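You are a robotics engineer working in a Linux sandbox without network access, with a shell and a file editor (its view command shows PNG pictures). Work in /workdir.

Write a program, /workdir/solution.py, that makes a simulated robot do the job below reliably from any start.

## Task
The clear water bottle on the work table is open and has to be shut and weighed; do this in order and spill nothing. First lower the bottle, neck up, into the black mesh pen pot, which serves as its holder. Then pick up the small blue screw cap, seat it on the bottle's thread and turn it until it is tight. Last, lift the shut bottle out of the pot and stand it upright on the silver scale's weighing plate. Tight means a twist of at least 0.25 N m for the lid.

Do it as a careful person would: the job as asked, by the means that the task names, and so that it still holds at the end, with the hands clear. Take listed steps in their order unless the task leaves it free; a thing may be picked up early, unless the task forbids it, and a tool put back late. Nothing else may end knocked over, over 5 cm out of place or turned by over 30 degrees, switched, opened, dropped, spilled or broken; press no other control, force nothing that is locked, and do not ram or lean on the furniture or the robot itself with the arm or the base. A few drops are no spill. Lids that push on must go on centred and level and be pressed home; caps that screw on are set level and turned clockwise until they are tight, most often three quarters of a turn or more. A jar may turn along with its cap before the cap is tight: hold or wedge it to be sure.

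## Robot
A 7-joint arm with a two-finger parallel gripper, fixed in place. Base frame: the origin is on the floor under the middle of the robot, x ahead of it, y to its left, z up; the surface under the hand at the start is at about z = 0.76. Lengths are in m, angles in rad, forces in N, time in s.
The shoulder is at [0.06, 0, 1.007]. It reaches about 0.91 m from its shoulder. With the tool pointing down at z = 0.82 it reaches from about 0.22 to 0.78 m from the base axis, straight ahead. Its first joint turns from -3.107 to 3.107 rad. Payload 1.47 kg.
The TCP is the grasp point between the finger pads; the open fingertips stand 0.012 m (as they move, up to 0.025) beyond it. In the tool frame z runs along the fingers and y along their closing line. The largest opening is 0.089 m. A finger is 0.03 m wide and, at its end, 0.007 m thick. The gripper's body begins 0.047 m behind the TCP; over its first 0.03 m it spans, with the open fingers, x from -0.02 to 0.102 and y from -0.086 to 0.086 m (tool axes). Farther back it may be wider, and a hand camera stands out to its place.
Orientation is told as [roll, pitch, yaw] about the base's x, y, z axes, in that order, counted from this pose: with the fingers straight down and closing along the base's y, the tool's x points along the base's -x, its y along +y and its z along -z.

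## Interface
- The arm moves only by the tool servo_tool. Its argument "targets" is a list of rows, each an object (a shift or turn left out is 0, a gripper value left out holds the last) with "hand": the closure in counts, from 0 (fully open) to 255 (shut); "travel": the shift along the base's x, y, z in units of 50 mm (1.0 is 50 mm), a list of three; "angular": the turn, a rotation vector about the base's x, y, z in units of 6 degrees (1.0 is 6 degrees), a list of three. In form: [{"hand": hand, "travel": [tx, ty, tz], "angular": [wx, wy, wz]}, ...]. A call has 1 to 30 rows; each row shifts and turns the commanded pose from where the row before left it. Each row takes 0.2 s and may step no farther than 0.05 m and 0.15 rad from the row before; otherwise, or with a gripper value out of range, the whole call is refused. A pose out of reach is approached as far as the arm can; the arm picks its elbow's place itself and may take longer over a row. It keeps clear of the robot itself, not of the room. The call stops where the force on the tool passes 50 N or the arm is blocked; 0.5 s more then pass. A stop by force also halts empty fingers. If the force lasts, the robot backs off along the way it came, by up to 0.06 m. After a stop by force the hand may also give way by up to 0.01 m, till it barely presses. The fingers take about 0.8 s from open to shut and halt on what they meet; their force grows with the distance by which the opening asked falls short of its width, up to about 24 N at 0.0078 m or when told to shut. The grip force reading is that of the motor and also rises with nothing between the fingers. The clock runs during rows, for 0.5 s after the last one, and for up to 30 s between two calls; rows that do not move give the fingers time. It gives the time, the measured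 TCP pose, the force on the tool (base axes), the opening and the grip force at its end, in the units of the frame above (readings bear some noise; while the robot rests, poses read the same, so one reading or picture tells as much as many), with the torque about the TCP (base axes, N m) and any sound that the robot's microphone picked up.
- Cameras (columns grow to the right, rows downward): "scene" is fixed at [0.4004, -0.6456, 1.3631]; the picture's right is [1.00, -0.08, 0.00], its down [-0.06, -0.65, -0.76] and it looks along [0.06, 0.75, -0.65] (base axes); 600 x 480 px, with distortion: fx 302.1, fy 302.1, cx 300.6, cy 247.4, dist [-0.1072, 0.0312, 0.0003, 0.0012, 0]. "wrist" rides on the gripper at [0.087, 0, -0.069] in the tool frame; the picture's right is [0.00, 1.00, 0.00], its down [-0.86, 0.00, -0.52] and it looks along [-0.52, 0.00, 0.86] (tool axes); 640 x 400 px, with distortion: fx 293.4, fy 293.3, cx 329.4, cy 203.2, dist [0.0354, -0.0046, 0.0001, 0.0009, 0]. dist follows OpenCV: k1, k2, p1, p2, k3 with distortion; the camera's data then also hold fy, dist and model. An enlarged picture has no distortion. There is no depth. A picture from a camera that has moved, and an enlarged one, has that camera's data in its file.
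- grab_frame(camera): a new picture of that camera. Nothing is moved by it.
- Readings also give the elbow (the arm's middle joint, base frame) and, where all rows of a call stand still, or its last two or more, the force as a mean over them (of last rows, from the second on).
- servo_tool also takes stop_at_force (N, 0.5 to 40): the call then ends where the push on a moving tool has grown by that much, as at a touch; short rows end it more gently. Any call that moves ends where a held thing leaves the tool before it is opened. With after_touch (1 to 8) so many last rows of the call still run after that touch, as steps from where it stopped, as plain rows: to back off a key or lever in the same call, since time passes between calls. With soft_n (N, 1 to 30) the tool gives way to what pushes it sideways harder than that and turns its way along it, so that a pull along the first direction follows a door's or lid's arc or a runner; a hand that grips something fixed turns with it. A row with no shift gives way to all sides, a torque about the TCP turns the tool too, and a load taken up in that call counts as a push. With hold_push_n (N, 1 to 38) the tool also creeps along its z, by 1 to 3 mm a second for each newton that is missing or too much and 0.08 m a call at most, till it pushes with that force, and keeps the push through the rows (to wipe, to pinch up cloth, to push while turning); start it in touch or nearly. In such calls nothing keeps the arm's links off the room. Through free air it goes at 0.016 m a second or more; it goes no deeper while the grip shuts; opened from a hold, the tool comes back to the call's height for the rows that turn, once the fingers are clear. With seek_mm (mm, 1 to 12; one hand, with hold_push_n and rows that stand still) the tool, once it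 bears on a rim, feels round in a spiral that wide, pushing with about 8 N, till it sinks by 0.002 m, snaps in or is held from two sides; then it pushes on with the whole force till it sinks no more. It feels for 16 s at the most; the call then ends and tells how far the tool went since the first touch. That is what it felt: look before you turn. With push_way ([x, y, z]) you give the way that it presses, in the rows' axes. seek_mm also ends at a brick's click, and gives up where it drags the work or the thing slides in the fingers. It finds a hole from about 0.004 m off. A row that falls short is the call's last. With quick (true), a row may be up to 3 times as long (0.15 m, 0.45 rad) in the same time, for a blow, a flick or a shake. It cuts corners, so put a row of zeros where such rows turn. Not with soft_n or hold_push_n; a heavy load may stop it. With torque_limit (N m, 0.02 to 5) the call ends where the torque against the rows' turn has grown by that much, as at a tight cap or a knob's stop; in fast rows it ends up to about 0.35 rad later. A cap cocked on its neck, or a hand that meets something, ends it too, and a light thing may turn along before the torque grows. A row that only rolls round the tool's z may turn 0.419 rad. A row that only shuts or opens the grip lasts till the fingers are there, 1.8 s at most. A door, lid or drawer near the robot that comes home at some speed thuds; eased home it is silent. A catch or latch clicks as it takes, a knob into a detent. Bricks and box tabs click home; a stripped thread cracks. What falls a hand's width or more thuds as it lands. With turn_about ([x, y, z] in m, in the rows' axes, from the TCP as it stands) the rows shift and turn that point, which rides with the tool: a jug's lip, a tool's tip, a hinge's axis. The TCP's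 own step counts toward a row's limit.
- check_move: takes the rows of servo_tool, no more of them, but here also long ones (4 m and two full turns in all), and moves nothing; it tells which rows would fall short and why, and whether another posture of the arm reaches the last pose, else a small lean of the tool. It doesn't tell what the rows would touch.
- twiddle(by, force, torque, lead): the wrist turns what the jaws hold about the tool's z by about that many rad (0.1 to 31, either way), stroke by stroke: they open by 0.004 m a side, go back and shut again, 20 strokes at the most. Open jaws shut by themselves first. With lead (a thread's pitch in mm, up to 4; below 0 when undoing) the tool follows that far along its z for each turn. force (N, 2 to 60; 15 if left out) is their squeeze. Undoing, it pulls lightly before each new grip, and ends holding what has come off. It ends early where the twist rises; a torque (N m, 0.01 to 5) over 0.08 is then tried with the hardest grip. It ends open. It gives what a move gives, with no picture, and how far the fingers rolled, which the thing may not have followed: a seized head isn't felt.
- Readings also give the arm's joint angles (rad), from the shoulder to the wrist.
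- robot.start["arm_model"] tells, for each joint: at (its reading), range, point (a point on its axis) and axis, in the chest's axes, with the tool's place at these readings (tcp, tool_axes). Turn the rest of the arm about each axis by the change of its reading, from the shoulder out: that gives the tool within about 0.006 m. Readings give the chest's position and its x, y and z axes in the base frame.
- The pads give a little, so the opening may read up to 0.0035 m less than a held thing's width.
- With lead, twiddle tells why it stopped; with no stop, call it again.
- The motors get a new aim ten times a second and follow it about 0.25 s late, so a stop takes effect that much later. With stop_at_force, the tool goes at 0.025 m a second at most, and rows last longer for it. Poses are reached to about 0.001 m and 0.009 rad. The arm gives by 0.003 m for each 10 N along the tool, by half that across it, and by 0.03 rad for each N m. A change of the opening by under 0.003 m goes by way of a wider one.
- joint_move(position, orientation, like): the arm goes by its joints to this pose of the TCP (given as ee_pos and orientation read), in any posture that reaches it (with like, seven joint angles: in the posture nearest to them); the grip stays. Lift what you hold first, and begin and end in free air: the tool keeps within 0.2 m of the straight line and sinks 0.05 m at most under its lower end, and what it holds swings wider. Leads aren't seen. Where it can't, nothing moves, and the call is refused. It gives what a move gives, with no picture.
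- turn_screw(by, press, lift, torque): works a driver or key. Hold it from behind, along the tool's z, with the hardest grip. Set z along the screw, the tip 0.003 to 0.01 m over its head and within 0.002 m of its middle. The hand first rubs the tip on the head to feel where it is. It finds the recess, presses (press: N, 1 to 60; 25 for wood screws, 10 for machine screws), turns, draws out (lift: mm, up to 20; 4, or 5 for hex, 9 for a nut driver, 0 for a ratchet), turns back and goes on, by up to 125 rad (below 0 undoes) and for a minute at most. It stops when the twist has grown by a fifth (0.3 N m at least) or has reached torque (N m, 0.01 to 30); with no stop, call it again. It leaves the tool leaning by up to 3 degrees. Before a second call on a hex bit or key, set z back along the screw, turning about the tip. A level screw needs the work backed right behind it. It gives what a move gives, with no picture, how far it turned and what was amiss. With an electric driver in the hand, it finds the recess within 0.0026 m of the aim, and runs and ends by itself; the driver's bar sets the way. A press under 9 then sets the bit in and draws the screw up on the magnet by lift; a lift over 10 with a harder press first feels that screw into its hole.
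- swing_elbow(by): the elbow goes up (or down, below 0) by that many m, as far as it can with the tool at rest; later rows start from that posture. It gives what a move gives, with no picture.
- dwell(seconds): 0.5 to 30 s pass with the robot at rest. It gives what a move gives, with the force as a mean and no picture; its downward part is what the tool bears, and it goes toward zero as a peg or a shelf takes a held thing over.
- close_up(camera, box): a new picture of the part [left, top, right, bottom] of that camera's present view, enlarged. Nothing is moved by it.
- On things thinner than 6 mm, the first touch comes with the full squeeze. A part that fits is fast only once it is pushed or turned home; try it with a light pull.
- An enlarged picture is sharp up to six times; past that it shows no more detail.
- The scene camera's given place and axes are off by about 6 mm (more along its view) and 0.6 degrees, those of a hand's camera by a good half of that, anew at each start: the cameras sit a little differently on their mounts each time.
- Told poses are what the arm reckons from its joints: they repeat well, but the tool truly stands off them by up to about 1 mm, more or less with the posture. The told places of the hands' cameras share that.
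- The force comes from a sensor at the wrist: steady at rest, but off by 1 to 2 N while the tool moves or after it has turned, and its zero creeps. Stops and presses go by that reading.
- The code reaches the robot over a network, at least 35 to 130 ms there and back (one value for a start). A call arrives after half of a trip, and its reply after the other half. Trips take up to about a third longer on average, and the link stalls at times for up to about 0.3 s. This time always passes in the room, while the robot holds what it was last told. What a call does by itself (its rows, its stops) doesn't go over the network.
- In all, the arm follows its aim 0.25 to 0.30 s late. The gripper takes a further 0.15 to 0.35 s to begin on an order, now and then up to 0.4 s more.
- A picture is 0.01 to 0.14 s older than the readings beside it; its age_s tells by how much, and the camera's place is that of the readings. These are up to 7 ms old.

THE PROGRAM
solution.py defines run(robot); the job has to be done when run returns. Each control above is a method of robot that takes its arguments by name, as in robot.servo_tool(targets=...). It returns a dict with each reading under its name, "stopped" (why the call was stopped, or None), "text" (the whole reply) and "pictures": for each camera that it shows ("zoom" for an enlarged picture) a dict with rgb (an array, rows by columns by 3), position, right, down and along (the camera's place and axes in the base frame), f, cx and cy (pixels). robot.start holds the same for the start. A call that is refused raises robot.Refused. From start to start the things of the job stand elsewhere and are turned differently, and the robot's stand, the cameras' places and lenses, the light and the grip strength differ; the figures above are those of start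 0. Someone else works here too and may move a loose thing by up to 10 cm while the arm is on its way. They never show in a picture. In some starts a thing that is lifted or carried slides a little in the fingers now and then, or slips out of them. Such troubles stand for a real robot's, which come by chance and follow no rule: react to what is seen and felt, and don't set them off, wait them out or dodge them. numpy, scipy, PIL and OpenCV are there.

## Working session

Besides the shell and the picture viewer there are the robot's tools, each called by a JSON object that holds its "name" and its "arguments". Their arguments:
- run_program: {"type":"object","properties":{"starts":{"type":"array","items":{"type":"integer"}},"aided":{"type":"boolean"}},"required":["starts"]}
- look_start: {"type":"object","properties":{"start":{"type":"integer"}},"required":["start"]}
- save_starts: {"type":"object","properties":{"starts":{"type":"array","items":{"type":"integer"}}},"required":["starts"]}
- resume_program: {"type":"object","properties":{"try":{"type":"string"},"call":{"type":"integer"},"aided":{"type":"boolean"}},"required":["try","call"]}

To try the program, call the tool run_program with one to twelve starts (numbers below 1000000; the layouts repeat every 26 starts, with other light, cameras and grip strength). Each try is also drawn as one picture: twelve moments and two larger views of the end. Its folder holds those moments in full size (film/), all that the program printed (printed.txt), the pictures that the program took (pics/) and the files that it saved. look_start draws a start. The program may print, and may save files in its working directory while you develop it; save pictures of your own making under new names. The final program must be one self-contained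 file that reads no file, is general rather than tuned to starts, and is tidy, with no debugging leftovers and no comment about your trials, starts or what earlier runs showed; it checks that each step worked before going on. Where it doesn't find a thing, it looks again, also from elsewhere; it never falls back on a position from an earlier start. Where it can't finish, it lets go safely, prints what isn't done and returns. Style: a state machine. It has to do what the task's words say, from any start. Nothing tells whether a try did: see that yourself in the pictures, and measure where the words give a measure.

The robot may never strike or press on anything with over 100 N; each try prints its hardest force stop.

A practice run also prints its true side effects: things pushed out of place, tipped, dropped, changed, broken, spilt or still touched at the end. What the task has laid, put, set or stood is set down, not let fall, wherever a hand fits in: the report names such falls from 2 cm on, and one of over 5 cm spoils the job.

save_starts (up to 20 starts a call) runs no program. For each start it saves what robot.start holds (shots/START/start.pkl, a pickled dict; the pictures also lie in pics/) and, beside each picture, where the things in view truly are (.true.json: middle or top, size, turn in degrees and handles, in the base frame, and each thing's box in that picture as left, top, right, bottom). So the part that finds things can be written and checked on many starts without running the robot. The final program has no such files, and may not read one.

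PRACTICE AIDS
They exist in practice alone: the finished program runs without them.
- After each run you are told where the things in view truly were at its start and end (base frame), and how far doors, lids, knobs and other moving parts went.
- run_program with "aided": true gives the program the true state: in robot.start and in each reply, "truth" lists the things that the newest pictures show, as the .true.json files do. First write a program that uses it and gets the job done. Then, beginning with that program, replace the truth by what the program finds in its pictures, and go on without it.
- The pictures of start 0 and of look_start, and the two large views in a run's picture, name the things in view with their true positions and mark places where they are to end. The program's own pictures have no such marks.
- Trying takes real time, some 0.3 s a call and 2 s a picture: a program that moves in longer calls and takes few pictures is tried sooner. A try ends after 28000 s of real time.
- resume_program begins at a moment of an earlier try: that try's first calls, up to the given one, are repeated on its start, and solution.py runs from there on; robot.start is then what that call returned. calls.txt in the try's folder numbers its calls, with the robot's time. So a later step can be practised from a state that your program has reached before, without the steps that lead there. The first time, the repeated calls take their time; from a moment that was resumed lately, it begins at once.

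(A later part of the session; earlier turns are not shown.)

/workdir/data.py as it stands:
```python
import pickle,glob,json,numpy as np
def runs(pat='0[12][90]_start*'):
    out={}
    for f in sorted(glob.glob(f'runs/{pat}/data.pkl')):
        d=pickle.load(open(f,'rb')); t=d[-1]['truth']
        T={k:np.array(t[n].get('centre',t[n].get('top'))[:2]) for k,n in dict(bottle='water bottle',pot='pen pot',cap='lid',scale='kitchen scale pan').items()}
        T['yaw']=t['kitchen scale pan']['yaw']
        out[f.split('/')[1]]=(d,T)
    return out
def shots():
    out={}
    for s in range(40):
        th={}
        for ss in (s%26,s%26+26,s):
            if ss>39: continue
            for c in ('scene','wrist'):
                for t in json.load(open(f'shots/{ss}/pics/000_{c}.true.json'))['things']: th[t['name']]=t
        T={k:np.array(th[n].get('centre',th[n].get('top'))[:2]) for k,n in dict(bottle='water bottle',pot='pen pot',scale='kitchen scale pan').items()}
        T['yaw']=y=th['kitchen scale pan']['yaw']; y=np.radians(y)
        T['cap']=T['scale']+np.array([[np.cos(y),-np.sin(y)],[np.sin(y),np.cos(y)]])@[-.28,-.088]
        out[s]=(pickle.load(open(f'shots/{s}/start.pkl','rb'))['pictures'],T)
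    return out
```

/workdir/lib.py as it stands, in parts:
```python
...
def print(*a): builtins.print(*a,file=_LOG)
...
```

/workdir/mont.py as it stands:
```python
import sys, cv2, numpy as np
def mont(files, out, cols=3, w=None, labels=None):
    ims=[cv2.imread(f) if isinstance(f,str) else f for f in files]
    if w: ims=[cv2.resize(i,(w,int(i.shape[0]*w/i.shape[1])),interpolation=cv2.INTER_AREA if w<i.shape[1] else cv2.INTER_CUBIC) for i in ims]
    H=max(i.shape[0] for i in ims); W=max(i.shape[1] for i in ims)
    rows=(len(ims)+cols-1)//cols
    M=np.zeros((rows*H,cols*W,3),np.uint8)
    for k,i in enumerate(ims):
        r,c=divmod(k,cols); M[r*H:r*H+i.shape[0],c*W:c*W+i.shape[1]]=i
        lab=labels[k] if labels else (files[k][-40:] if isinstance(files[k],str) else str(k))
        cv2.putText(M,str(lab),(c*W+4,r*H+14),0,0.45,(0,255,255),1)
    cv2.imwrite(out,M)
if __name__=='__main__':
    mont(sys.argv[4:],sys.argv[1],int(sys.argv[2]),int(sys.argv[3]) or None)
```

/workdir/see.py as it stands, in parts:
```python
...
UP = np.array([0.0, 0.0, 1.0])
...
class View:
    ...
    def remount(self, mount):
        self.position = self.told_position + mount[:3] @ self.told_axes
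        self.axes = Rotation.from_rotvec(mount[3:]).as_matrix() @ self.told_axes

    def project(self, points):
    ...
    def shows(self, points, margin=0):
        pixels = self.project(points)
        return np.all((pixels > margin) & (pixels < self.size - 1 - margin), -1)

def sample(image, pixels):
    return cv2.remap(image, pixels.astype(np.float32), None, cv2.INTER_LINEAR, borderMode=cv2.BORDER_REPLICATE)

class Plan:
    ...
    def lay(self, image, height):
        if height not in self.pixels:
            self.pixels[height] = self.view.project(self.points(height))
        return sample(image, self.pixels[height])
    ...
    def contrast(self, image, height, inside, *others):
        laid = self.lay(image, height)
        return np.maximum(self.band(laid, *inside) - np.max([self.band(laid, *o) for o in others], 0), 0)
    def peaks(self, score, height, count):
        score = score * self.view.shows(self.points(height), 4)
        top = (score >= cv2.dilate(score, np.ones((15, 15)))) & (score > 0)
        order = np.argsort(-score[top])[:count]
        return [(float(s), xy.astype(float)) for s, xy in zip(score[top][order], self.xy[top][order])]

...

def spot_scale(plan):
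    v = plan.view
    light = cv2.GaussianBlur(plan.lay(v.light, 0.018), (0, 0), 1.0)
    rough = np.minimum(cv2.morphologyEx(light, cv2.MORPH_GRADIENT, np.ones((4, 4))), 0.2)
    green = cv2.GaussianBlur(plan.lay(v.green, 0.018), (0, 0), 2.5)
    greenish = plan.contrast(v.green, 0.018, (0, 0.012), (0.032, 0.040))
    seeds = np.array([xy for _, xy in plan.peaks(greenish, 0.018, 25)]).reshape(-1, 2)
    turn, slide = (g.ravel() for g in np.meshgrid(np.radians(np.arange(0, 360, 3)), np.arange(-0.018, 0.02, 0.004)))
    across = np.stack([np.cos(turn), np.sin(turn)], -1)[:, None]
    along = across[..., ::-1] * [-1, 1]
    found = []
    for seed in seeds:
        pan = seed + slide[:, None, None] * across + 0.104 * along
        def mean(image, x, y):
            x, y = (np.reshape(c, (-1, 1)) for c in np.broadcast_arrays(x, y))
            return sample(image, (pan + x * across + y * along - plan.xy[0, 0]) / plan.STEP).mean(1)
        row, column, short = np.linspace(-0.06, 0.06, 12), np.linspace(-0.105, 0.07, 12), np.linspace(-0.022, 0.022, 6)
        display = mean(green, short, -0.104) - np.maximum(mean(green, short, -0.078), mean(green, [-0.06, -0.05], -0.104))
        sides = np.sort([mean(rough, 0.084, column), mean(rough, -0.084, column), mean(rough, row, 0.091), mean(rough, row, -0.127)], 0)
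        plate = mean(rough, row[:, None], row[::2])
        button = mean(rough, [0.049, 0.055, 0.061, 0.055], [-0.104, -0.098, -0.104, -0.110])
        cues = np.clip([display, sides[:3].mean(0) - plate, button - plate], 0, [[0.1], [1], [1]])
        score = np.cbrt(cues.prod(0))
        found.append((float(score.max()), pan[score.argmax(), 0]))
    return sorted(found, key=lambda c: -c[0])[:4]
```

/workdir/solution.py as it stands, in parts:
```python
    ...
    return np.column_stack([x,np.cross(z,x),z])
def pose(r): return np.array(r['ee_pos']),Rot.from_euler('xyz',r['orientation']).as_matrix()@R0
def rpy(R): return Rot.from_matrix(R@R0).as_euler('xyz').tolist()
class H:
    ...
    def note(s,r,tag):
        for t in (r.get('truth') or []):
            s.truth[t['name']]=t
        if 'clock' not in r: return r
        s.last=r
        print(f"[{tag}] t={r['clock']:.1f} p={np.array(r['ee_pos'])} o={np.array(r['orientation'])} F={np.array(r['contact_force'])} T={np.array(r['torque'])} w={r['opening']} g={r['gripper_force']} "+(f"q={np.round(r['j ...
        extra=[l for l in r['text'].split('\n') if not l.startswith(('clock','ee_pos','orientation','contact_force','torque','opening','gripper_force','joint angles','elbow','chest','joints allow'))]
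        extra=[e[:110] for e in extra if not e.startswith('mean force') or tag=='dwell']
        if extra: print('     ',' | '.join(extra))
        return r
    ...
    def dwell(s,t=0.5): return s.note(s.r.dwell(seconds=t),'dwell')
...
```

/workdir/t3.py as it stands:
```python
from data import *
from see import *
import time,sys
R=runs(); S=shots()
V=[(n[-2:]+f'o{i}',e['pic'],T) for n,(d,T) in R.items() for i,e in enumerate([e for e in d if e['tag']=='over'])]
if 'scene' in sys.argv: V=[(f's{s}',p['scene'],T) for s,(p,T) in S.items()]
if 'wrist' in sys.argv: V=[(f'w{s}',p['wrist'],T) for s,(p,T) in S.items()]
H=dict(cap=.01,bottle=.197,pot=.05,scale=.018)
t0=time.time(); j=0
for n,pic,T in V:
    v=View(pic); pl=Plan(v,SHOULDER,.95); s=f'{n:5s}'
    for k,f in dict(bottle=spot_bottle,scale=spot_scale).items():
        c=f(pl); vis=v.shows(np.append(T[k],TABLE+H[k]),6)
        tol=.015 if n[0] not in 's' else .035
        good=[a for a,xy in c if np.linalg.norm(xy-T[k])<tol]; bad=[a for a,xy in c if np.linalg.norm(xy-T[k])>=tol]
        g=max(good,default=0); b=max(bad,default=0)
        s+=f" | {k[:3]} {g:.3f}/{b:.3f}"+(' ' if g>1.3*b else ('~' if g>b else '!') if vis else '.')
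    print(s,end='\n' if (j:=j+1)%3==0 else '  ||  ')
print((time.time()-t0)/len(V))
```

```bash
cd /workdir && python - <<'EOF'
s=open('see.py').read()
s=s[:s.index('def spot_scale')]+'''def spot_scale(plan):
    v = plan.view
    light = cv2.GaussianBlur(plan.lay(v.light, 0.018), (0, 0), 1.0)
    green = cv2.GaussianBlur(plan.lay(v.green, 0.018), (0, 0), 2.0)
    greenish = plan.contrast(np.minimum(v.green, 0.25), 0.018, (0, 0.012), (0.032, 0.040))
    turn, slide, rise = (g.reshape(-1, 1, 1) for g in np.meshgrid(np.radians(np.arange(0, 360, 4)), np.arange(-0.02, 0.021, 0.005), [0.104]))
    across = np.concatenate([np.cos(turn), np.sin(turn)], -1)
    along = across[..., ::-1] * [-1, 1]
    found = []
    for _, seed in plan.peaks(greenish, 0.018, 40):
        pan = seed + slide * across + rise * along
        def at(image, x, y):
            x, y = (np.reshape(c, (-1, 1)) for c in np.broadcast_arrays(x, y))
            return sample(image, (pan + x * across + y * along - plan.xy[0, 0]) / plan.STEP)
        def rough(x, y, dx, dy):
            return np.minimum(np.ptp([at(light, x + k * dx, y + k * dy) for k in (-0.006, -0.002, 0.002, 0.006)], axis=0), 0.2).mean(1)
        row, column = np.linspace(-0.06, 0.06, 7), np.linspace(-0.105, 0.07, 7)
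        display = at(green, [-0.022, 0, 0.022], -0.104).min(1) - at(green, [-0.02, 0.02, -0.05, -0.07, 0.074], [-0.08, -0.08, -0.104, -0.1, -0.09]).max(1)
        sides = [rough(x, y, dx, dy) - rough(x, y, dy, dx) for x, y, dx, dy in ((0.084, column, 1, 0), (-0.084, column, 1, 0), (row, 0.091, 0, 1), (row, -0.127, 0, 1))]
        plate = np.abs(np.diff(at(light, row[:, None], row).reshape(-1, 7, 7), 2)).mean((1, 2))
        ring = np.exp(2j * np.pi * np.arange(8) / 8)
        button = np.median(at(light, 0.055 + 0.015 * ring.real, -0.104 + 0.015 * ring.imag), 1) - at(light, 0.055 + 0.006 * ring.real, -0.104 + 0.006 * ring.imag).mean(1)
        cues = np.clip([display + 0.02, np.mean(sides, 0) - plate, button + 0.05], 0, [[0.1], [1], [0.3]])
        score = np.cbrt(cues.prod(0))
        found.append((float(score.max()), pan[score.argmax(), 0]))
    return sorted(found, key=lambda c: -c[0])[:4]
'''
open('see.py','w').write(s)
s=open('t3.py').read()
s=s.replace("dict(bottle=spot_bottle,scale=spot_scale)","dict(scale=spot_scale)").replace("%3==0","%5==0")
open('t3.py','w').write(s)
EOF
python t3.py; python t3.py scene
```

```text
64o0  | sca 0.000/0.049!  ||  64o1  | sca 0.000/0.089!  ||  64o2  | sca 0.138/0.051   ||  65o0  | sca 0.158/0.035   ||  65o1  | sca 0.158/0.046 
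65o2  | sca 0.138/0.060   ||  65o3  | sca 0.000/0.059.  ||  52o0  | sca 0.000/0.052!  ||  52o1  | sca 0.000/0.054!  ||  52o2  | sca 0.000/0.051!
53o0  | sca 0.000/0.050!  ||  53o1  | sca 0.151/0.047   ||  53o2  | sca 0.000/0.042!  ||  54o0  | sca 0.140/0.083   ||  54o1  | sca 0.150/0.049 
54o2  | sca 0.060/0.042   ||  55o0  | sca 0.156/0.042   ||  55o1  | sca 0.151/0.040   ||  55o2  | sca 0.080/0.068~  ||  56o0  | sca 0.161/0.067 
56o1  | sca 0.158/0.036   ||  56o2  | sca 0.145/0.044   ||  57o0  | sca 0.163/0.035   ||  57o1  | sca 0.153/0.045   ||  57o2  | sca 0.160/0.035 
58o0  | sca 0.138/0.043   ||  58o1  | sca 0.140/0.030   ||  58o2  | sca 0.000/0.055!  ||  59o0  | sca 0.145/0.033   ||  59o1  | sca 0.154/0.033 
59o2  | sca 0.000/0.066!  ||  60o0  | sca 0.000/0.064!  ||  60o1  | sca 0.113/0.046   ||  60o2  | sca 0.000/0.067!  ||  61o0  | sca 0.138/0.045 
61o1  | sca 0.139/0.036   ||  61o2  | sca 0.000/0.046!  ||  62o0  | sca 0.161/0.083   ||  62o1  | sca 0.154/0.034   ||  62o2  | sca 0.153/0.041 
0.5754483997821808
s0    | sca 0.134/0.034   ||  s1    | sca 0.133/0.064   ||  s2    | sca 0.000/0.031!  ||  s3    | sca 0.148/0.039   ||  s4    | sca 0.154/0.045 
s5    | sca 0.140/0.038   ||  s6    | sca 0.000/0.044!  ||  s7    | sca 0.160/0.056   ||  s8    | sca 0.133/0.054   ||  s9    | sca 0.110/0.047 
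s10   | sca 0.146/0.040   ||  s11   | sca 0.120/0.038   ||  s12   | sca 0.000/0.057!  ||  s13   | sca 0.160/0.047   ||  s14   | sca 0.000/0.035!
s15   | sca 0.158/0.053   ||  s16   | sca 0.163/0.042   ||  s17   | sca 0.133/0.051   ||  s18   | sca 0.110/0.037   ||  s19   | sca 0.162/0.046 
s20   | sca 0.119/0.038   ||  s21   | sca 0.145/0.052   ||  s22   | sca 0.138/0.045   ||  s23   | sca 0.114/0.042   ||  s24   | sca 0.000/0.041!
s25   | sca 0.139/0.056   ||  s26   | sca 0.154/0.057   ||  s27   | sca 0.000/0.039!  ||  s28   | sca 0.129/0.048   ||  s29   | sca 0.156/0.044 
s30   | sca 0.139/0.034   ||  s31   | sca 0.162/0.046   ||  s32   | sca 0.000/0.059!  ||  s33   | sca 0.124/0.059   ||  s34   | sca 0.158/0.050 
s35   | sca 0.131/0.052   ||  s36   | sca 0.148/0.044   ||  s37   | sca 0.125/0.042   ||  s38   | sca 0.134/0.049   ||  s39   | sca 0.163/0.057 
0.5294016242027283
```

```bash
cd /workdir && cat >> see.py <<'EOF'

ROUND = np.array([[np.cos(a), np.sin(a), 0] for a in np.radians(np.arange(0, 360, 1.5))])

def edges(view, image, centre, circles, width, count=60):
    """Model points on the outline, their outward normals, and the nearest edges seen."""
    offsets = np.concatenate([ROUND * radius + UP * height for radius, height in circles])
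    pixels = view.project(centre + offsets)
    angles = np.arange(count) * 2 * np.pi / count
    normals = np.stack([np.cos(angles), np.sin(angles)], -1)
    outermost = (pixels @ normals.T).argmax(0)
    scale = view.focal[0] / ((centre - view.position) @ view.axes[2])
    steps = np.arange(-int(width * scale) - 4, int(width * scale) + 5)
    lines = pixels[outermost, None] + steps[:, None] * normals[:, None]
    profile = sample(image, lines)
    drop = profile[:, :-4] - profile[:, 4:]
    drop = cv2.blur(drop, (3, 1))
    best = np.clip(drop.argmax(1), 1, drop.shape[1] - 2)
    before, peak, after = (drop[np.arange(count), best + k] for k in (-1, 0, 1))
    where = steps[2 + best] + np.clip(0.5 * (before - after) / np.minimum(before - 2 * peak + after, -1e-6), -1, 1)
    return offsets[outermost], normals, pixels[outermost] + where[:, None] * normals, peak, scale, outermost // len(ROUND)

def trace(view, image, guess, circles, slack=0.01):
    centre = np.array(guess, float)
    for width in (0.003, 0.002, 0.001, 0.0007):
        offsets, normals, seen, strength, scale, which = edges(view, image, centre, circles, width)
        weight = np.clip(strength / 0.3, 0, 1)
        def misses(c):
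            return ((view.project(c + offsets) - seen) * normals).sum(1) / scale
        centre = least_squares(lambda c: np.append(misses(c) * weight / 0.0002, (c[2] - guess[2]) / slack), centre, loss="cauchy", x_scale=0.001).x
    good = (np.abs(misses(centre)) < 0.0004) & (strength > 0.1)
    return centre, good, (offsets, normals, seen, strength, scale, which)
EOF
cat > t5.py <<'EOF'
from data import *
from see import *
from mont import mont
import sys
R=runs()
SH=dict(ring=('bottle',.957,[(.0155,-.002),(.0155,.002)]),cap=('cap',.76,[(.016,0),(.016,.012)]),pot=('pot',.76,[(.038,0.0),(.04,.097)]))
ims=[];lab=[];obs=[]
for n,(d,T) in R.items():
    for e in d:
        if e['tag'] not in SH: continue
        k,z,circ=SH[e['tag']]
        v=View(e['pic']); zv=View(e['zoom'])
        c=dict(bottle=spot_bottle,cap=spot_cap,pot=spot_pot)[k](Plan(v,T[k],.06))[0]
        img=cv2.GaussianBlur(np.clip(-zv.light,-.2,1.2) if k=='pot' else np.clip(zv.blue,0.0,1.2),(0,0),1.0)
        ce,good,ed=trace(zv,img,np.append(c[1],z),circ)
        print(n[-2:],e['tag'],f'{c[0]:.3f}',np.round((c[1]-T[k])*1000,1),np.round((ce-np.append(T[k],z))*1000,1),good.sum(),end=' | ')
        obs.append((n,e['tag'],e['zoom'],ed,good,T[k]))
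        im=e['zoom']['rgb'][...,::-1].copy()
        for p,g in zip(ed[2],good): cv2.circle(im,tuple(np.round(p).astype(int)),2,(0,255,0) if g else (0,0,255),-1)
        ims.append(im[20:380,140:500]); lab.append(n[-2:]+e['tag'])
    print()
pickle.dump(obs,open('obs.pkl','wb'))
mont(ims[7:7+21],'v/a.png',7,228,lab[7:28])
EOF
python t5.py
```

```text
64 ring 0.065 [-2. -0.] [-4.5 -1.3  0.9] 46 | 64 ring 0.089 [-2. -0.] [-4.6 -1.  -0.3] 39 | 64 ring 0.096 [ 0. -0.] [-0.8  2.4 -0.5] 40 | 64 ring 0.099 [-2. -4.] [-1.4 -5.   0.8] 43 | 64 pot 0.727 [-2.  0.] [-2.4 -0.3  3.6] 49 | 64 cap 0.756 [-4.  2.] [-14.6   7.3 -43.9] 34 | 64 cap 0.786 [-2. -0.] [ -6.9   2.  -10.4] 54 | 
65 ring 0.074 [ 0. -0.] [-0.4 -0.2  3.1] 51 | 65 ring 0.077 [ 0. -0.] [-1.  -0.2  1.8] 42 | 65 ring 0.113 [0. 2.] [ 0.8 -0.   1.1] 32 | 65 ring 0.117 [ 0. -2.] [-0.4 -2.3  1.3] 34 | 65 pot 0.705 [-0. -0.] [2.2 1.8 7.7] 39 | 65 cap 0.773 [-0. -0.] [ -3.6  -2.1 -16.8] 54 | 65 cap 0.785 [-0. -0.] [-4.7 -2.6 -9. ] 52 | 
52 ring 0.081 [-2. -0.] [-3.9 -0.5  2.1] 49 | 52 ring 0.097 [-2. -0.] [-3.9  0.2  1.9] 40 | 52 ring 0.101 [-0.  2.] [0.6 3.6 1.8] 39 | 52 ring 0.104 [-0. -4.] [-0.6 -3.4  2.5] 37 | 52 pot 0.712 [-2. -0.] [-1.1  0.1  6.5] 49 | 52 cap 0.668 [-2. -2.] [ -1.6  -7.2 -15.1] 55 | 52 cap 0.571 [-0.  2.] [-2.1 -7.1 -8.7] 56 | 
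53 ring 0.069 [ 0. -6.] [-0.2 -6.8  2.1] 50 | 53 ring 0.097 [ 0. -6.] [-1.  -7.2  1.2] 41 | 53 ring 0.093 [-6. -2.] [-7.5 -1.7  2.1] 40 | 53 ring 0.105 [4. 0.] [4.4 0.3 2.9] 33 | 53 pot 0.717 [-2. -6.] [-0.5 -4.8  6.1] 43 | 53 cap 0.754 [ 4. -0.] [  8.7  -2.7 -16.2] 54 | 53 cap 0.763 [ 4. -0.] [ 8.4 -2.1 -9.3] 55 | 
54 ring 0.059 [2. 2.] [ 2.7 -0.2 -0.8] 49 | 54 ring 0.065 [4. 2.] [ 3.4 -0.8  0. ] 40 | 54 ring 0.080 [-0. -2.] [-1.9 -2.8 -0.7] 42 | 54 ring 0.078 [-0.  4.] [ 2.1  4.  -1.6] 37 | 54 pot 0.699 [ 2. -0.] [3.1 0.3 2.9] 43 | 54 cap 0.754 [-2.  2.] [  2.9   4.9 -19.4] 53 | 54 cap 0.776 [-2.  4.] [  3.6   5.5 -13.2] 54 | 
55 ring 0.067 [4. 6.] [3.5 4.6 5.4] 49 | 55 ring 0.079 [2. 4.] [3.1 4.1 5.7] 38 | 55 ring 0.081 [ 4. -2.] [ 3.4 -3.5  8.4] 36 | 55 ring 0.088 [-4.  4.] [ -3.4  -2.1 -12.8] 24 | 55 pot 0.677 [4. 2.] [7.3 1.4 9.2] 43 | 55 cap 0.739 [-4.  6.] [ -3.7   2.1 -12.6] 51 | 55 cap 0.719 [-4.  6.] [-3.4  1.4 -6.1] 53 | 
56 ring 0.073 [4. 2.] [2.6 1.3 2.3] 46 | 56 ring 0.085 [2. 2.] [2.8 1.2 4.7] 36 | 56 ring 0.091 [ 2. -2.] [ 2.1 -1.4  3. ] 41 | 56 ring 0.095 [0. 2.] [-0.6  1.7  2.5] 35 | 56 pot 0.682 [4. 0.] [4.4 0.3 7.3] 53 | 56 cap 0.742 [-0.  4.] [ -1.   -0.6 -15. ] 53 | 56 cap 0.666 [-0.  4.] [-1.  -1.  -8.6] 53 | 
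57 ring 0.079 [ 2. -0.] [ 1.6 -1.1  1.6] 60 | 57 ring 0.076 [ 2. -0.] [ 1.8 -0.7  1.2] 48 | 57 ring 0.084 [ 4. -4.] [ -8.6  -1.6 -24.2] 27 | 57 ring 0.083 [-2. -2.] [-1.4 -0.5  4. ] 38 | 57 pot 0.665 [2. 0.] [ 1.9 -1.   4.8] 60 | 57 cap 0.768 [-4. -2.] [  0.9   0.2 -17.7] 54 | 57 cap 0.781 [-2.  0.] [  1.7   0.8 -12.4] 54 | 
58 ring 0.087 [0. 2.] [-0.4  1.3  3.4] 50 | 58 ring 0.097 [0. 2.] [ -3.   -7.4 -18.6] 25 | 58 ring 0.094 [ 0. -2.] [ 0.2 -1.8  3.7] 44 | 58 ring 0.093 [-4. -0.] [-2.6  0.3  2.4] 41 | 58 pot 0.683 [-2.  2.] [-1.   4.1  7.1] 42 | 58 cap 0.755 [-6. -0.] [ -1.7   0.1 -14.4] 54 | 58 cap 0.763 [-6. -2.] [-0.3  0.2 -8.8] 55 | 
59 ring 0.068 [2. 4.] [2.9 2.7 2.1] 47 | 59 ring 0.081 [2. 2.] [2.7 1.7 1.5] 39 | 59 ring 0.086 [ 4. -4.] [ 2.3 -3.9  2. ] 40 | 59 ring 0.095 [-4.  2.] [-3.4  2.7  2.8] 39 | 59 pot 0.744 [2. 4.] [2.9 4.3 6. ] 48 | 59 cap 0.740 [-6.  2.] [ -2.5   3.  -15.7] 52 | 59 cap 0.734 [-6.  2.] [-0.6  2.2 -9.7] 55 | 
60 ring 0.062 [0. 8.] [-1.9  7.1  5.2] 46 | 60 ring 0.084 [-2.  6.] [-10.5   7.2 -15.7] 26 | 60 ring 0.091 [6. 2.] [6.2 1.7 5. ] 39 | 60 ring 0.089 [-8. -2.] [ -9.7 -10.9 -15.3] 27 | 60 pot 0.675 [2. 8.] [4.  6.2 9.9] 47 | 60 cap 0.670 [-8.  2.] [ -9.1  -2.8 -12.3] 51 | 60 cap 0.598 [-8.  2.] [-7.9 -3.5 -6.4] 53 | 
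61 ring 0.062 [-4.  0.] [-4.6 -0.5  3. ] 57 | 61 ring 0.063 [-4.  0.] [-4.3 -0.9  2.3] 45 | 61 ring 0.075 [-2.  4.] [-3.   3.4  1.6] 38 | 61 ring 0.081 [-2. -4.] [  6.1  -1.1 -21. ] 26 | 61 pot 0.709 [-4.  2.] [-4.2  1.9  6.3] 45 | 61 cap 0.751 [ 0. -4.] [  8.7   0.1 -39.9] 40 | 61 cap 0.776 [-2. -4.] [  2.9  -0.9 -10.5] 56 | 
62 ring 0.064 [-2.  0.] [-2.6 -1.3  4.1] 47 | 62 ring 0.091 [-2. -2.] [-2.3 -2.1  4. ] 38 | 62 ring 0.083 [0. 2.] [-0.8  2.3  5. ] 40 | 62 ring 0.094 [ 2. -4.] [ 2.7 -2.5  4.9] 37 | 62 pot 0.685 [-2.  0.] [-0.5 -0.2  8.7] 50 | 62 cap 0.729 [-0. -4.] [ -0.4  -7.7 -14.3] 54 | 62 cap 0.680 [ 2. -2.] [ 1.2 -6.5 -7.7] 56 | 
```

View /workdir/v/a.png

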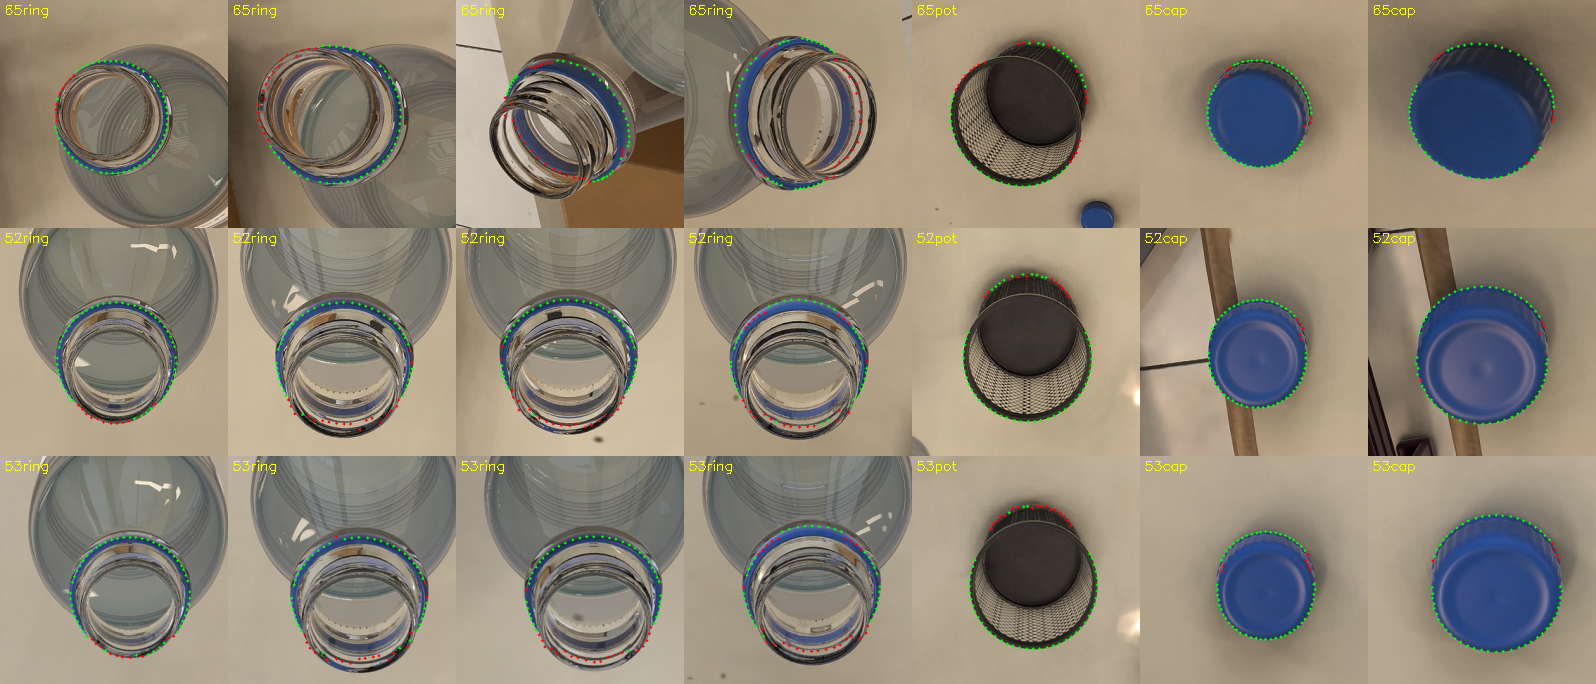

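```bash
cd /workdir && cat > t6.py <<'EOF'
import pickle,numpy as np
from see import *
from scipy.sparse import lil_matrix
obs=[o for o in pickle.load(open('obs.pkl','rb')) if o[4].sum()>=(32 if o[1]!='cap' else 45)]
names=sorted({o[0] for o in obs}); tags=['ring','cap','pot']
views=[View(o[2]) for o in obs]
g0=np.array([[.0155,.955,.0155,.959],[.0152,.76,.0152,.772],[.038,.76,.04,.857]])
def res(x,show=False):
    g=g0+x[:12].reshape(3,4); out=[]
    for (n,tag,_,(off,nor,seen,st,sc,which),good,T),v in zip(obs,views):
        i=names.index(n); k=tags.index(tag); p=x[12+12*i:24+12*i]; v.remount(p[:6]*[1,1,1,2,2,2])
        u=off*[1,1,0]; u/=np.linalg.norm(u,axis=1)[:,None]
        P=np.append(T+p[6+2*k:8+2*k],0)+u*g[k,2*which][:,None]+UP*g[k,2*which+1][:,None]
        m=good.copy()
        if tag=='ring':
            ray=v.position-P; m&=((ray*u).sum(1)/ray[:,2]>-0.1)
        r=(((v.project(P)-seen)*nor).sum(1)/sc)*m
        if show: print(n[-2:],tag,f'{np.sqrt((r**2).sum()/m.sum())*1000:.2f}',end=' ')
        out.append(r/0.0006)
    for i in range(len(names)):
        p=x[12+12*i:24+12*i]; out+= [p[:6]/.004,p[6:]/.0007]
    out.append(x[:12]/np.array([1,1,1,1,1,.01,1,1,1,.1,1,.2])/0.005)
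    return np.concatenate(out)
x=least_squares(res,np.zeros(12+12*len(names)),x_scale=.001,max_nfev=8).x
res(x,True); print()
np.set_printoptions(precision=2,suppress=True,linewidth=170)
print((g0+x[:12].reshape(3,4))*1000)
for i,n in enumerate(names): print(n,x[12+12*i:24+12*i]*1000*[1,1,1,2,2,2,1,1,1,1,1,1])
pickle.dump({n:x[12+12*i:18+12*i]*[1,1,1,2,2,2] for i,n in enumerate(names)},open('mounts.pkl','wb'))
EOF
sed -i 's/\[(.016,0),(.016,.012)\]/[(.0152,0),(.0152,.012)]/' t5.py; python t5.py >/dev/null; time python t6.py
```

```text
64 ring 0.10 64 ring 0.09 64 ring 0.07 64 ring 0.16 64 pot 0.14 64 cap 0.10 65 ring 0.22 65 ring 0.22 65 ring 0.49 65 ring 0.36 65 pot 0.15 65 cap 0.10 65 cap 0.14 52 ring 0.28 52 ring 0.09 52 ring 0.25 52 ring 0.38 52 pot 0.09 52 cap 0.13 52 cap 0.14 53 ring 0.27 53 ring 0.28 53 ring 0.13 53 ring 0.31 53 pot 0.10 53 cap 0.13 53 cap 0.12 54 ring 0.20 54 ring 0.17 54 ring 0.13 54 ring 0.12 54 pot 0.17 54 cap 0.11 54 cap 0.10 55 ring 0.11 55 ring 0.12 55 ring 0.09 55 pot 0.18 55 cap 0.08 55 cap 0.07 56 ring 0.11 56 ring 0.13 56 ring 0.12 56 ring 0.10 56 pot 0.07 56 cap 0.09 56 cap 0.10 57 ring 0.21 57 ring 0.20 57 ring 0.14 57 pot 0.05 57 cap 0.13 57 cap 0.11 58 ring 0.10 58 ring 0.10 58 ring 0.09 58 pot 0.12 58 cap 0.08 58 cap 0.07 59 ring 0.18 59 ring 0.14 59 ring 0.09 59 ring 0.12 59 pot 0.08 59 cap 0.12 59 cap 0.12 60 ring 0.08 60 ring 0.07 60 pot 0.13 60 cap 0.08 60 cap 0.07 61 ring 0.20 61 ring 0.19 61 ring 0.11 61 pot 0.09 61 cap 0.12 61 cap 0.11 62 ring 0.10 62 ring 0.30 62 ring 0.18 62 ring 0.26 62 pot 0.24 62 cap 0.13 62 cap 0.15 
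[[ 15.63 958.18  15.82 958.67]
 [ 15.91 759.99  15.09 770.43]
 [ 39.71 759.98  40.94 855.98]]
019_start64 [ 0.26 -1.14 -3.47 -3.98  1.31  1.12 -0.75 -1.44 -0.67 -1.38 -0.66 -1.08]
019_start65 [ 1.89  0.33 -0.02  3.75  3.04 -0.74  0.37 -1.82 -0.12 -1.66 -0.33 -1.29]
020_start52 [ 1.35 -2.68 -1.15 -2.28  2.73  3.03  0.1  -0.29 -0.3  -0.41  0.11 -0.43]
020_start53 [-3.98 -3.2  -1.97 -3.28  0.92 -1.56 -1.33 -0.47 -0.64 -0.96 -0.07 -0.  ]
020_start54 [-3.87 -0.77 -3.69  4.24 -1.71 -3.44 -0.24  0.84 -0.44  0.71 -0.19  0.85]
020_start55 [ 2.43  1.14  4.67  3.37 -2.79 -0.84 -0.41  0.74 -0.11  0.61  0.05  0.4 ]
020_start56 [ 1.24  0.82  1.93  1.27 -0.28  0.29  0.68 -0.01  0.65  0.11  1.15 -0.33]
020_start57 [-1.42  1.24 -1.24  0.65  1.84 -8.5   0.32 -1.76 -0.28 -1.9   0.32 -1.62]
020_start58 [-0.56 -0.    1.82  4.96  0.36  0.12 -1.43 -0.78 -1.83 -0.75 -1.04 -0.5 ]
020_start59 [-2.24  0.87  1.42  8.4   4.03  2.39 -0.65 -0.79 -0.7  -0.96 -0.78 -0.74]
020_start60 [ 5.32 -2.24  2.65  0.7  -7.54 -2.4  -0.41 -0.45 -0.41  0.09  0.27 -0.6 ]
020_start61 [ 1.76 -1.14 -0.3   0.45 -5.07 -9.06 -0.86  0.45 -1.3   0.45 -0.64  1.12]
020_start62 [-2.63 -1.7   1.25 -9.48 -5.24 -4.73  0.93 -0.03  0.86  0.16  1.26 -0.32]
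real	0m8.059s
user	0m9.591s
sys	0m0.156s
```

```bash
cd /workdir && cat > t7.py <<'EOF'
from data import *
from see import *
from mont import mont
S=shots(); ims=[];lab=[]
for s in range(40):
    d=pickle.load(open(f'shots/{s}/start.pkl','rb')); pic=d['pictures']['scene']; v=View(pic); p=np.array(d['ee_pos'])
    if not (v.shows(p+UP*.26,5) and v.shows(p,5)): continue
    dd=p[:2]-v.position[:2]; dd/=np.linalg.norm(dd); t=np.array([dd[1],-dd[0],0])
    u,z=np.meshgrid(np.arange(-.17,.17,.001),np.arange(.33,-.05,-.001))
    im=sample(pic['rgb'][...,::-1].copy(),v.project(p+u[...,None]*t+z[...,None]*UP))
    for q,c in (([0,0,0],(0,0,255)),([-.087,0,.069],(0,255,0))):
        cv2.circle(im,(int(170+1000*np.dot(q,t)),int(330-1000*q[2])),3,c,-1)
    ims.append(im); lab.append(f'{s} right={t[:2].round(2)}')
mont(ims[:8],'v/a.png',4,None,lab[:8])
EOF
python t7.py
```

```text
(no output)
```

View /workdir/v/a.png

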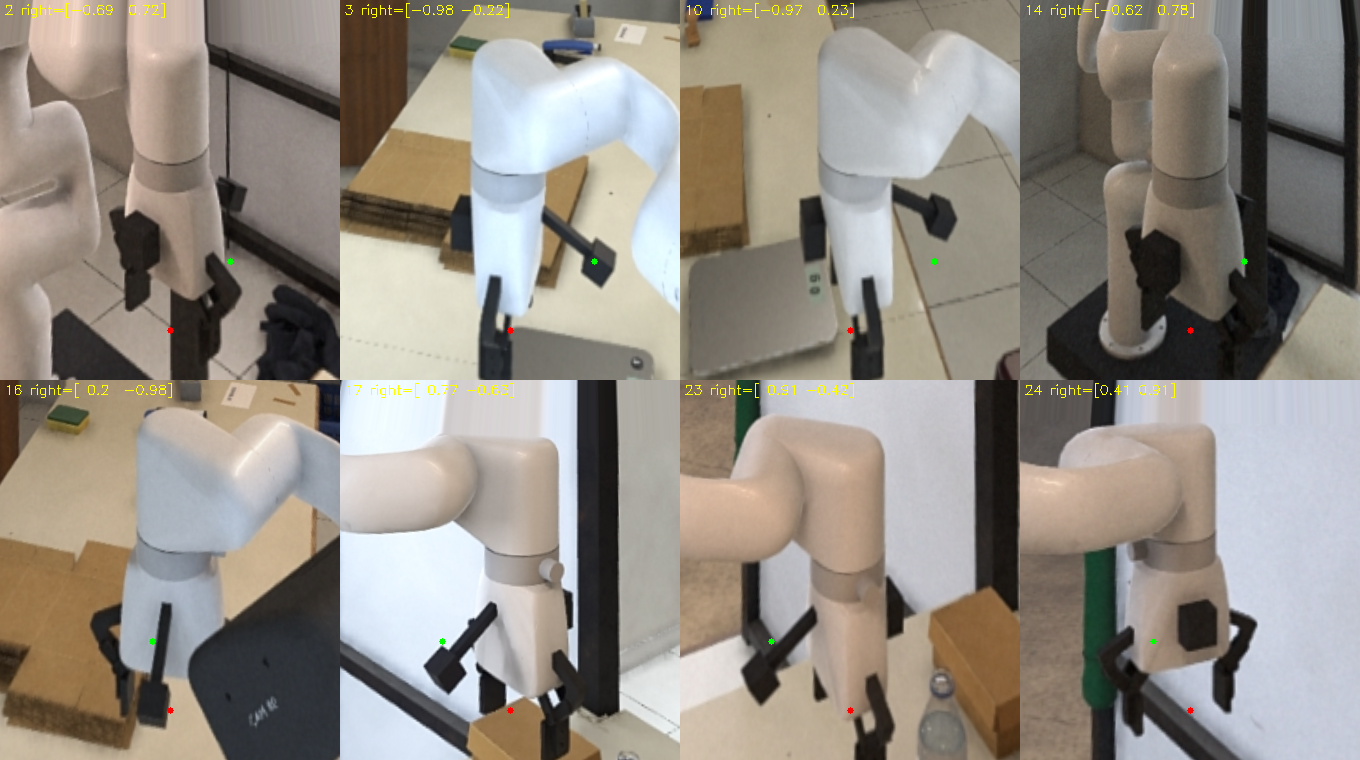

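```bash
cd /workdir && cat > final.py <<'EOF'
"""Stand the open water bottle in the pen pot, screw its cap on, and put it on the scale.

The job is a state machine (class Job). The things are found in the pictures by their
build, and measured closely with the wrist camera right before the hand goes for them.
Every contact is made under a force guard and checked by height, opening or load.
"""

from collections import Counter, namedtuple

import cv2
import numpy as np
from scipy.optimize import least_squares
from scipy.spatial.transform import Rotation

UP = np.array([0.0, 0.0, 1.0])
FLAT = np.array([1.0, 1.0, 0.0])

# The robot (m, rad).
SHOULDER = np.array([0.06, 0.0, 1.007])
WRIST_BACK, WRIST_ASIDE = 0.247, 0.076      # the wrist joint, seen from the TCP
WRIST_RANGE = (0.14, 0.630)                 # its usable distance from the shoulder
FINGERTIP = 0.025                           # beyond the TCP, with the fingers nearly shut
FINGER_HALF_WIDTH = 0.015
TOOL_AT_ZERO = np.diag([-1.0, 1.0, -1.0])
HAND_BALLS = np.array([                     # x, y, z and radius, in the tool frame
    [0.087, 0, -0.07, 0.025], [-0.05, 0, -0.10, 0.03], [0, 0.06, -0.04, 0.026],
    [0, -0.06, -0.04, 0.026], [0, 0.033, 0.005, 0.018], [0, -0.033, 0.005, 0.018],
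    [0, 0, -0.10, 0.055], [0, 0, -0.17, 0.045], [0, 0, -0.25, 0.05]])
OPEN, AROUND, LOOSE, ON_TOP, SHUT = 0, 100, 130, 188, 255      # closures, in counts

# The things (m): heights above the foot of each, and what they stand on.
TABLE = 0.76
POT_FLOOR = TABLE + 0.004
PAN = TABLE + 0.018
POT_RIM = TABLE + 0.098
POT_RADIUS = 0.041
NECK_GRIP = 0.189                           # where the fingertips take the bottle
LIP = 0.213
CAP_SEATED = 0.2066                         # the cap's lower edge, set on the thread
CAP_TOP = 0.2165                            # its top, screwed down
THREAD_LEAD = 0.003 / (2 * np.pi)           # per rad
CLEAR = TABLE + 0.27                        # the empty hand passes over everything
CARRY = POT_RIM + 0.025                     # the foot of a carried bottle

TIGHT = 0.32                                # N m, with a margin over the 0.25 asked for
BRAKE_PUSH = 43.0                           # N on the cap, to keep the bottle from turning


class Setback(Exception):
    """A step did not work out; the job takes stock and tries again."""


# ---------------------------------------------------------------- geometry

def turn(vector):
    return Rotation.from_rotvec(vector).as_matrix()


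def turn_between(first, second):
    return Rotation.from_matrix(second @ first.T).as_rotvec()


def level(angle):
    return np.array([np.cos(angle), np.sin(angle), 0.0])


def azimuth(point):
    return np.arctan2(point[1] - SHOULDER[1], point[0] - SHOULDER[0])


def gap(first, second):
    return np.linalg.norm((first - second) * FLAT)


def at_height(point, z):
    return np.array([point[0], point[1], z])


def tool_axes(heading, lean):
    """The fingers point down, leaning toward the heading; the camera is on that side."""
    x = np.cos(lean) * level(heading) + np.sin(lean) * UP
    z = np.sin(lean) * level(heading) - np.cos(lean) * UP
    return np.column_stack([x, np.cross(z, x), z])


def placing(tool_point, target, axes):
    """The pose with these axes that brings a point of the tool frame to the target."""
    return target - axes @ tool_point, axes


def in_reach(position, axes):
    z = axes[:, 2]
    wrist = position - WRIST_BACK * z - SHOULDER
    along = wrist @ z
    across = np.linalg.norm(wrist - along * z)
    return WRIST_RANGE[0] < np.hypot(along, across - WRIST_ASIDE) < WRIST_RANGE[1]


def least_lean(targets, ahead=FINGERTIP, swivel=0.0):
    """The least lean at which the point that far ahead of the TCP reaches all targets."""
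    for lean in np.radians(np.arange(0, 61, 2)):
        if all(in_reach(*placing(ahead * UP, target, tool_axes(azimuth(target) + swivel, lean)))
               for target in targets):
            return lean
    raise Setback("a thing is out of reach")


def pointing(target, distance):
    """A pose whose fingers point at the target from that far, clear of all things."""
    distance = max(distance, CLEAR - target[2])
    axes = tool_axes(azimuth(target), least_lean([target], distance))
    position = target - distance * axes[:, 2]
    return at_height(position, max(position[2], CLEAR)), axes


def room_beside_pot(position, axes, pot):
    centres = position + HAND_BALLS[:, :3] @ axes.T
    return (np.linalg.norm((centres - pot) * FLAT, axis=1) - HAND_BALLS[:, 3]).min() - POT_RADIUS


# ---------------------------------------------------------------- pictures

class View:
    """A picture, split into lightness and two hues, with the camera that took it."""

    def __init__(self, picture, mount=np.zeros(6)):
        self.told_position = np.array(picture["position"], float)
        self.told_axes = np.array([picture[key] for key in ("right", "down", "along")], float)
        self.focal = np.array([picture["f"], picture.get("fy", picture["f"])], float)
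        self.middle = np.array([picture["cx"], picture["cy"]], float)
        self.lens = picture.get("dist")
        self.remount(mount)
        red, green, blue = np.log(np.asarray(picture["rgb"], np.float32) + 12).transpose(2, 0, 1)
        self.size = np.array(red.shape[::-1])
        self.light, self.blue, self.green = (
            image - np.median(image) for image in ((red + green + blue) / 3, blue - red, green - red))

    def remount(self, mount):
        """Correct the told camera by a shift and a turn in its own axes."""
        self.position = self.told_position + mount[:3] @ self.told_axes
        self.axes = turn(mount[3:]) @ self.told_axes

    def local(self, points):
        return (points - self.position) @ self.axes.T

    def project(self, points):
        local = self.local(points)
        depth = np.maximum(local[..., 2], 1e-3)
        x, y = (np.clip(local[..., k] / depth, -1.6, 1.6) for k in (0, 1))
        if self.lens is not None:
            k1, k2, p1, p2, k3 = self.lens
            r2 = x * x + y * y
            gain = 1 + r2 * (k1 + r2 * (k2 + r2 * k3))
            x, y = (x * gain + 2 * p1 * x * y + p2 * (r2 + 2 * x * x),
                    y * gain + 2 * p2 * x * y + p1 * (r2 + 2 * y * y))
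        return np.stack([x, y], -1) * self.focal + self.middle

    def shows(self, points):
        pixels = self.project(points)
        return np.all((pixels > 4) & (pixels < self.size - 5), -1)


def sample(image, pixels):
    return cv2.remap(image, pixels.astype(np.float32), None, cv2.INTER_LINEAR,
                     borderMode=cv2.BORDER_REPLICATE)


def blurred(image, sigma):
    return cv2.GaussianBlur(image, (0, 0), sigma)


class Plan:
    """A view laid out on level planes over a place; level circles are round there."""

    STEP = 0.002

    def __init__(self, view, place, reach):
        self.view, self.base = view, place[2]
        ticks = np.arange(-reach, reach, self.STEP)
        self.xy = np.dstack(np.meshgrid(ticks, ticks)) + place[:2]

    def points(self, height):
        return np.dstack([self.xy, np.full(self.xy.shape[:2], self.base + height)])

    def lay(self, image, height):
        return sample(image, self.view.project(self.points(height)))

    def band(self, laid, inner, outer):
        """The mean over a ring round each point."""
        n = int(outer / self.STEP) + 1
        radius = np.hypot(*np.mgrid[-n:n + 1, -n:n + 1]) * self.STEP
        inside = np.minimum(outer - radius, radius - inner if inner else 1)
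        kernel = np.clip(inside / self.STEP + 0.5, 0, 1).astype(np.float32)
        return cv2.filter2D(laid, -1, kernel / kernel.sum(), borderType=cv2.BORDER_REPLICATE)

    def contrast(self, image, height, ring, *others):
        """By how much one ring round each point stands out from all the others."""
        laid = self.lay(image, height)
        rest = np.max([self.band(laid, *other) for other in others], axis=0)
        return np.maximum(self.band(laid, *ring) - rest, 0)

    def peaks(self, score, height, count=3):
        score = score * self.view.shows(self.points(height))
        top = (score >= cv2.dilate(score, np.ones((15, 15)))) & (score > 0)
        values, places = score[top], self.xy[top]
        return [(values[k], at_height(places[k], self.base)) for k in np.argsort(-values)[:count]]


def spot_cap(plan):
    """A small, deep blue disc."""
    blue = np.clip(plan.view.blue, 0.2, 1.0)
    return plan.peaks(plan.contrast(blue, 0.010, (0, 0.014), (0.022, 0.032)), 0.010)


def spot_bottle(plan):
    """A hollow blue ring, with the streaky neck above it and the greyish water below."""
    view = plan.view
    ring = plan.contrast(np.clip(view.blue, 0, 0.7), 0.199, (0.0125, 0.0165), (0.019, 0.023), (0, 0.008))
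    water = plan.contrast(np.clip(view.blue, -0.1, 0.25), 0.138, (0, 0.028), (0.035, 0.045))
    streaks = np.minimum(np.abs(view.light - blurred(view.light, 1.5)), 0.1)
    neck = plan.contrast(streaks, 0.207, (0.008, 0.016), (0.020, 0.028))
    return plan.peaks(np.cbrt(ring * water * neck), 0.199)


def spot_shut_bottle(plan):
    """The cap's blue disc, at the height of the bottle's top."""
    blue = np.clip(plan.view.blue, 0.2, 1.0)
    return plan.peaks(plan.contrast(blue, 0.208, (0, 0.014), (0.023, 0.030)), 0.208)


def spot_pot(plan):
    """A dark floor with a dark rim above it."""
    dark = np.clip(-plan.view.light, 0, 1.0)
    floor = plan.contrast(dark, 0.004, (0, 0.034), (0.046, 0.056))
    rim = plan.contrast(dark, 0.096, (0.037, 0.041), (0.044, 0.048))
    return plan.peaks(np.sqrt(floor * rim), 0.05)


def spot_scale(plan):
    """A smooth plate with a greenish display and a dark button; gives the middle of its pan."""
    light = blurred(plan.lay(plan.view.light, 0), 1.0)
    green = blurred(plan.lay(plan.view.green, 0), 2.0)
    greenish = plan.contrast(np.minimum(plan.view.green, 0.25), 0, (0, 0.012), (0.032, 0.040))
    angle, slide = (grid.reshape(-1, 1, 1) for grid in
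                    np.meshgrid(np.radians(np.arange(0, 360, 4)), np.linspace(-0.02, 0.02, 9)))
    across = np.concatenate([np.cos(angle), np.sin(angle)], -1)
    along = across[..., ::-1] * [-1, 1]
    panel = -0.104
    row, column = np.linspace(-0.06, 0.06, 7), np.linspace(-0.105, 0.07, 7)
    sides = ((0.084, column, 1, 0), (-0.084, column, 1, 0), (row, 0.091, 0, 1), (row, -0.127, 0, 1))
    cos, sin = (f(np.arange(8) * np.pi / 4) for f in (np.cos, np.sin))

    def best_fit(seed):
        pans = seed[:2] + slide * across - panel * along

        def at(image, x, y):
            x, y = (np.reshape(c, (-1, 1)) for c in np.broadcast_arrays(x, y))
            return sample(image, (pans + x * across + y * along - plan.xy[0, 0]) / plan.STEP)

        def step(x, y, dx, dy):
            profile = [at(light, x + k * dx, y + k * dy) for k in (-0.006, -0.002, 0.002, 0.006)]
            return np.minimum(np.ptp(profile, axis=0), 0.2).mean(1)

        display = (at(green, [-0.022, 0, 0.022], panel).min(1)
                   - at(green, [-0.02, 0.02, -0.05, -0.07, 0.074], [-0.08, -0.08, panel, -0.1, -0.09]).max(1))
        outline = np.mean([step(x, y, dx, dy) - step(x, y, dy, dx) for x, y, dx, dy in sides], axis=0)
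        clutter = np.abs(np.diff(at(light, row[:, None], row).reshape(-1, 7, 7), 2)).mean((1, 2))
        button = (np.median(at(light, 0.055 + 0.015 * cos, panel + 0.015 * sin), axis=1)
                  - at(light, 0.055 + 0.006 * cos, panel + 0.006 * sin).mean(1))
        cues = np.clip([display + 0.02, outline - clutter, button + 0.05], 0, [[0.1], [1], [0.3]])
        score = np.cbrt(cues.prod(0))
        return score.max(), at_height(pans[score.argmax(), 0], plan.base)

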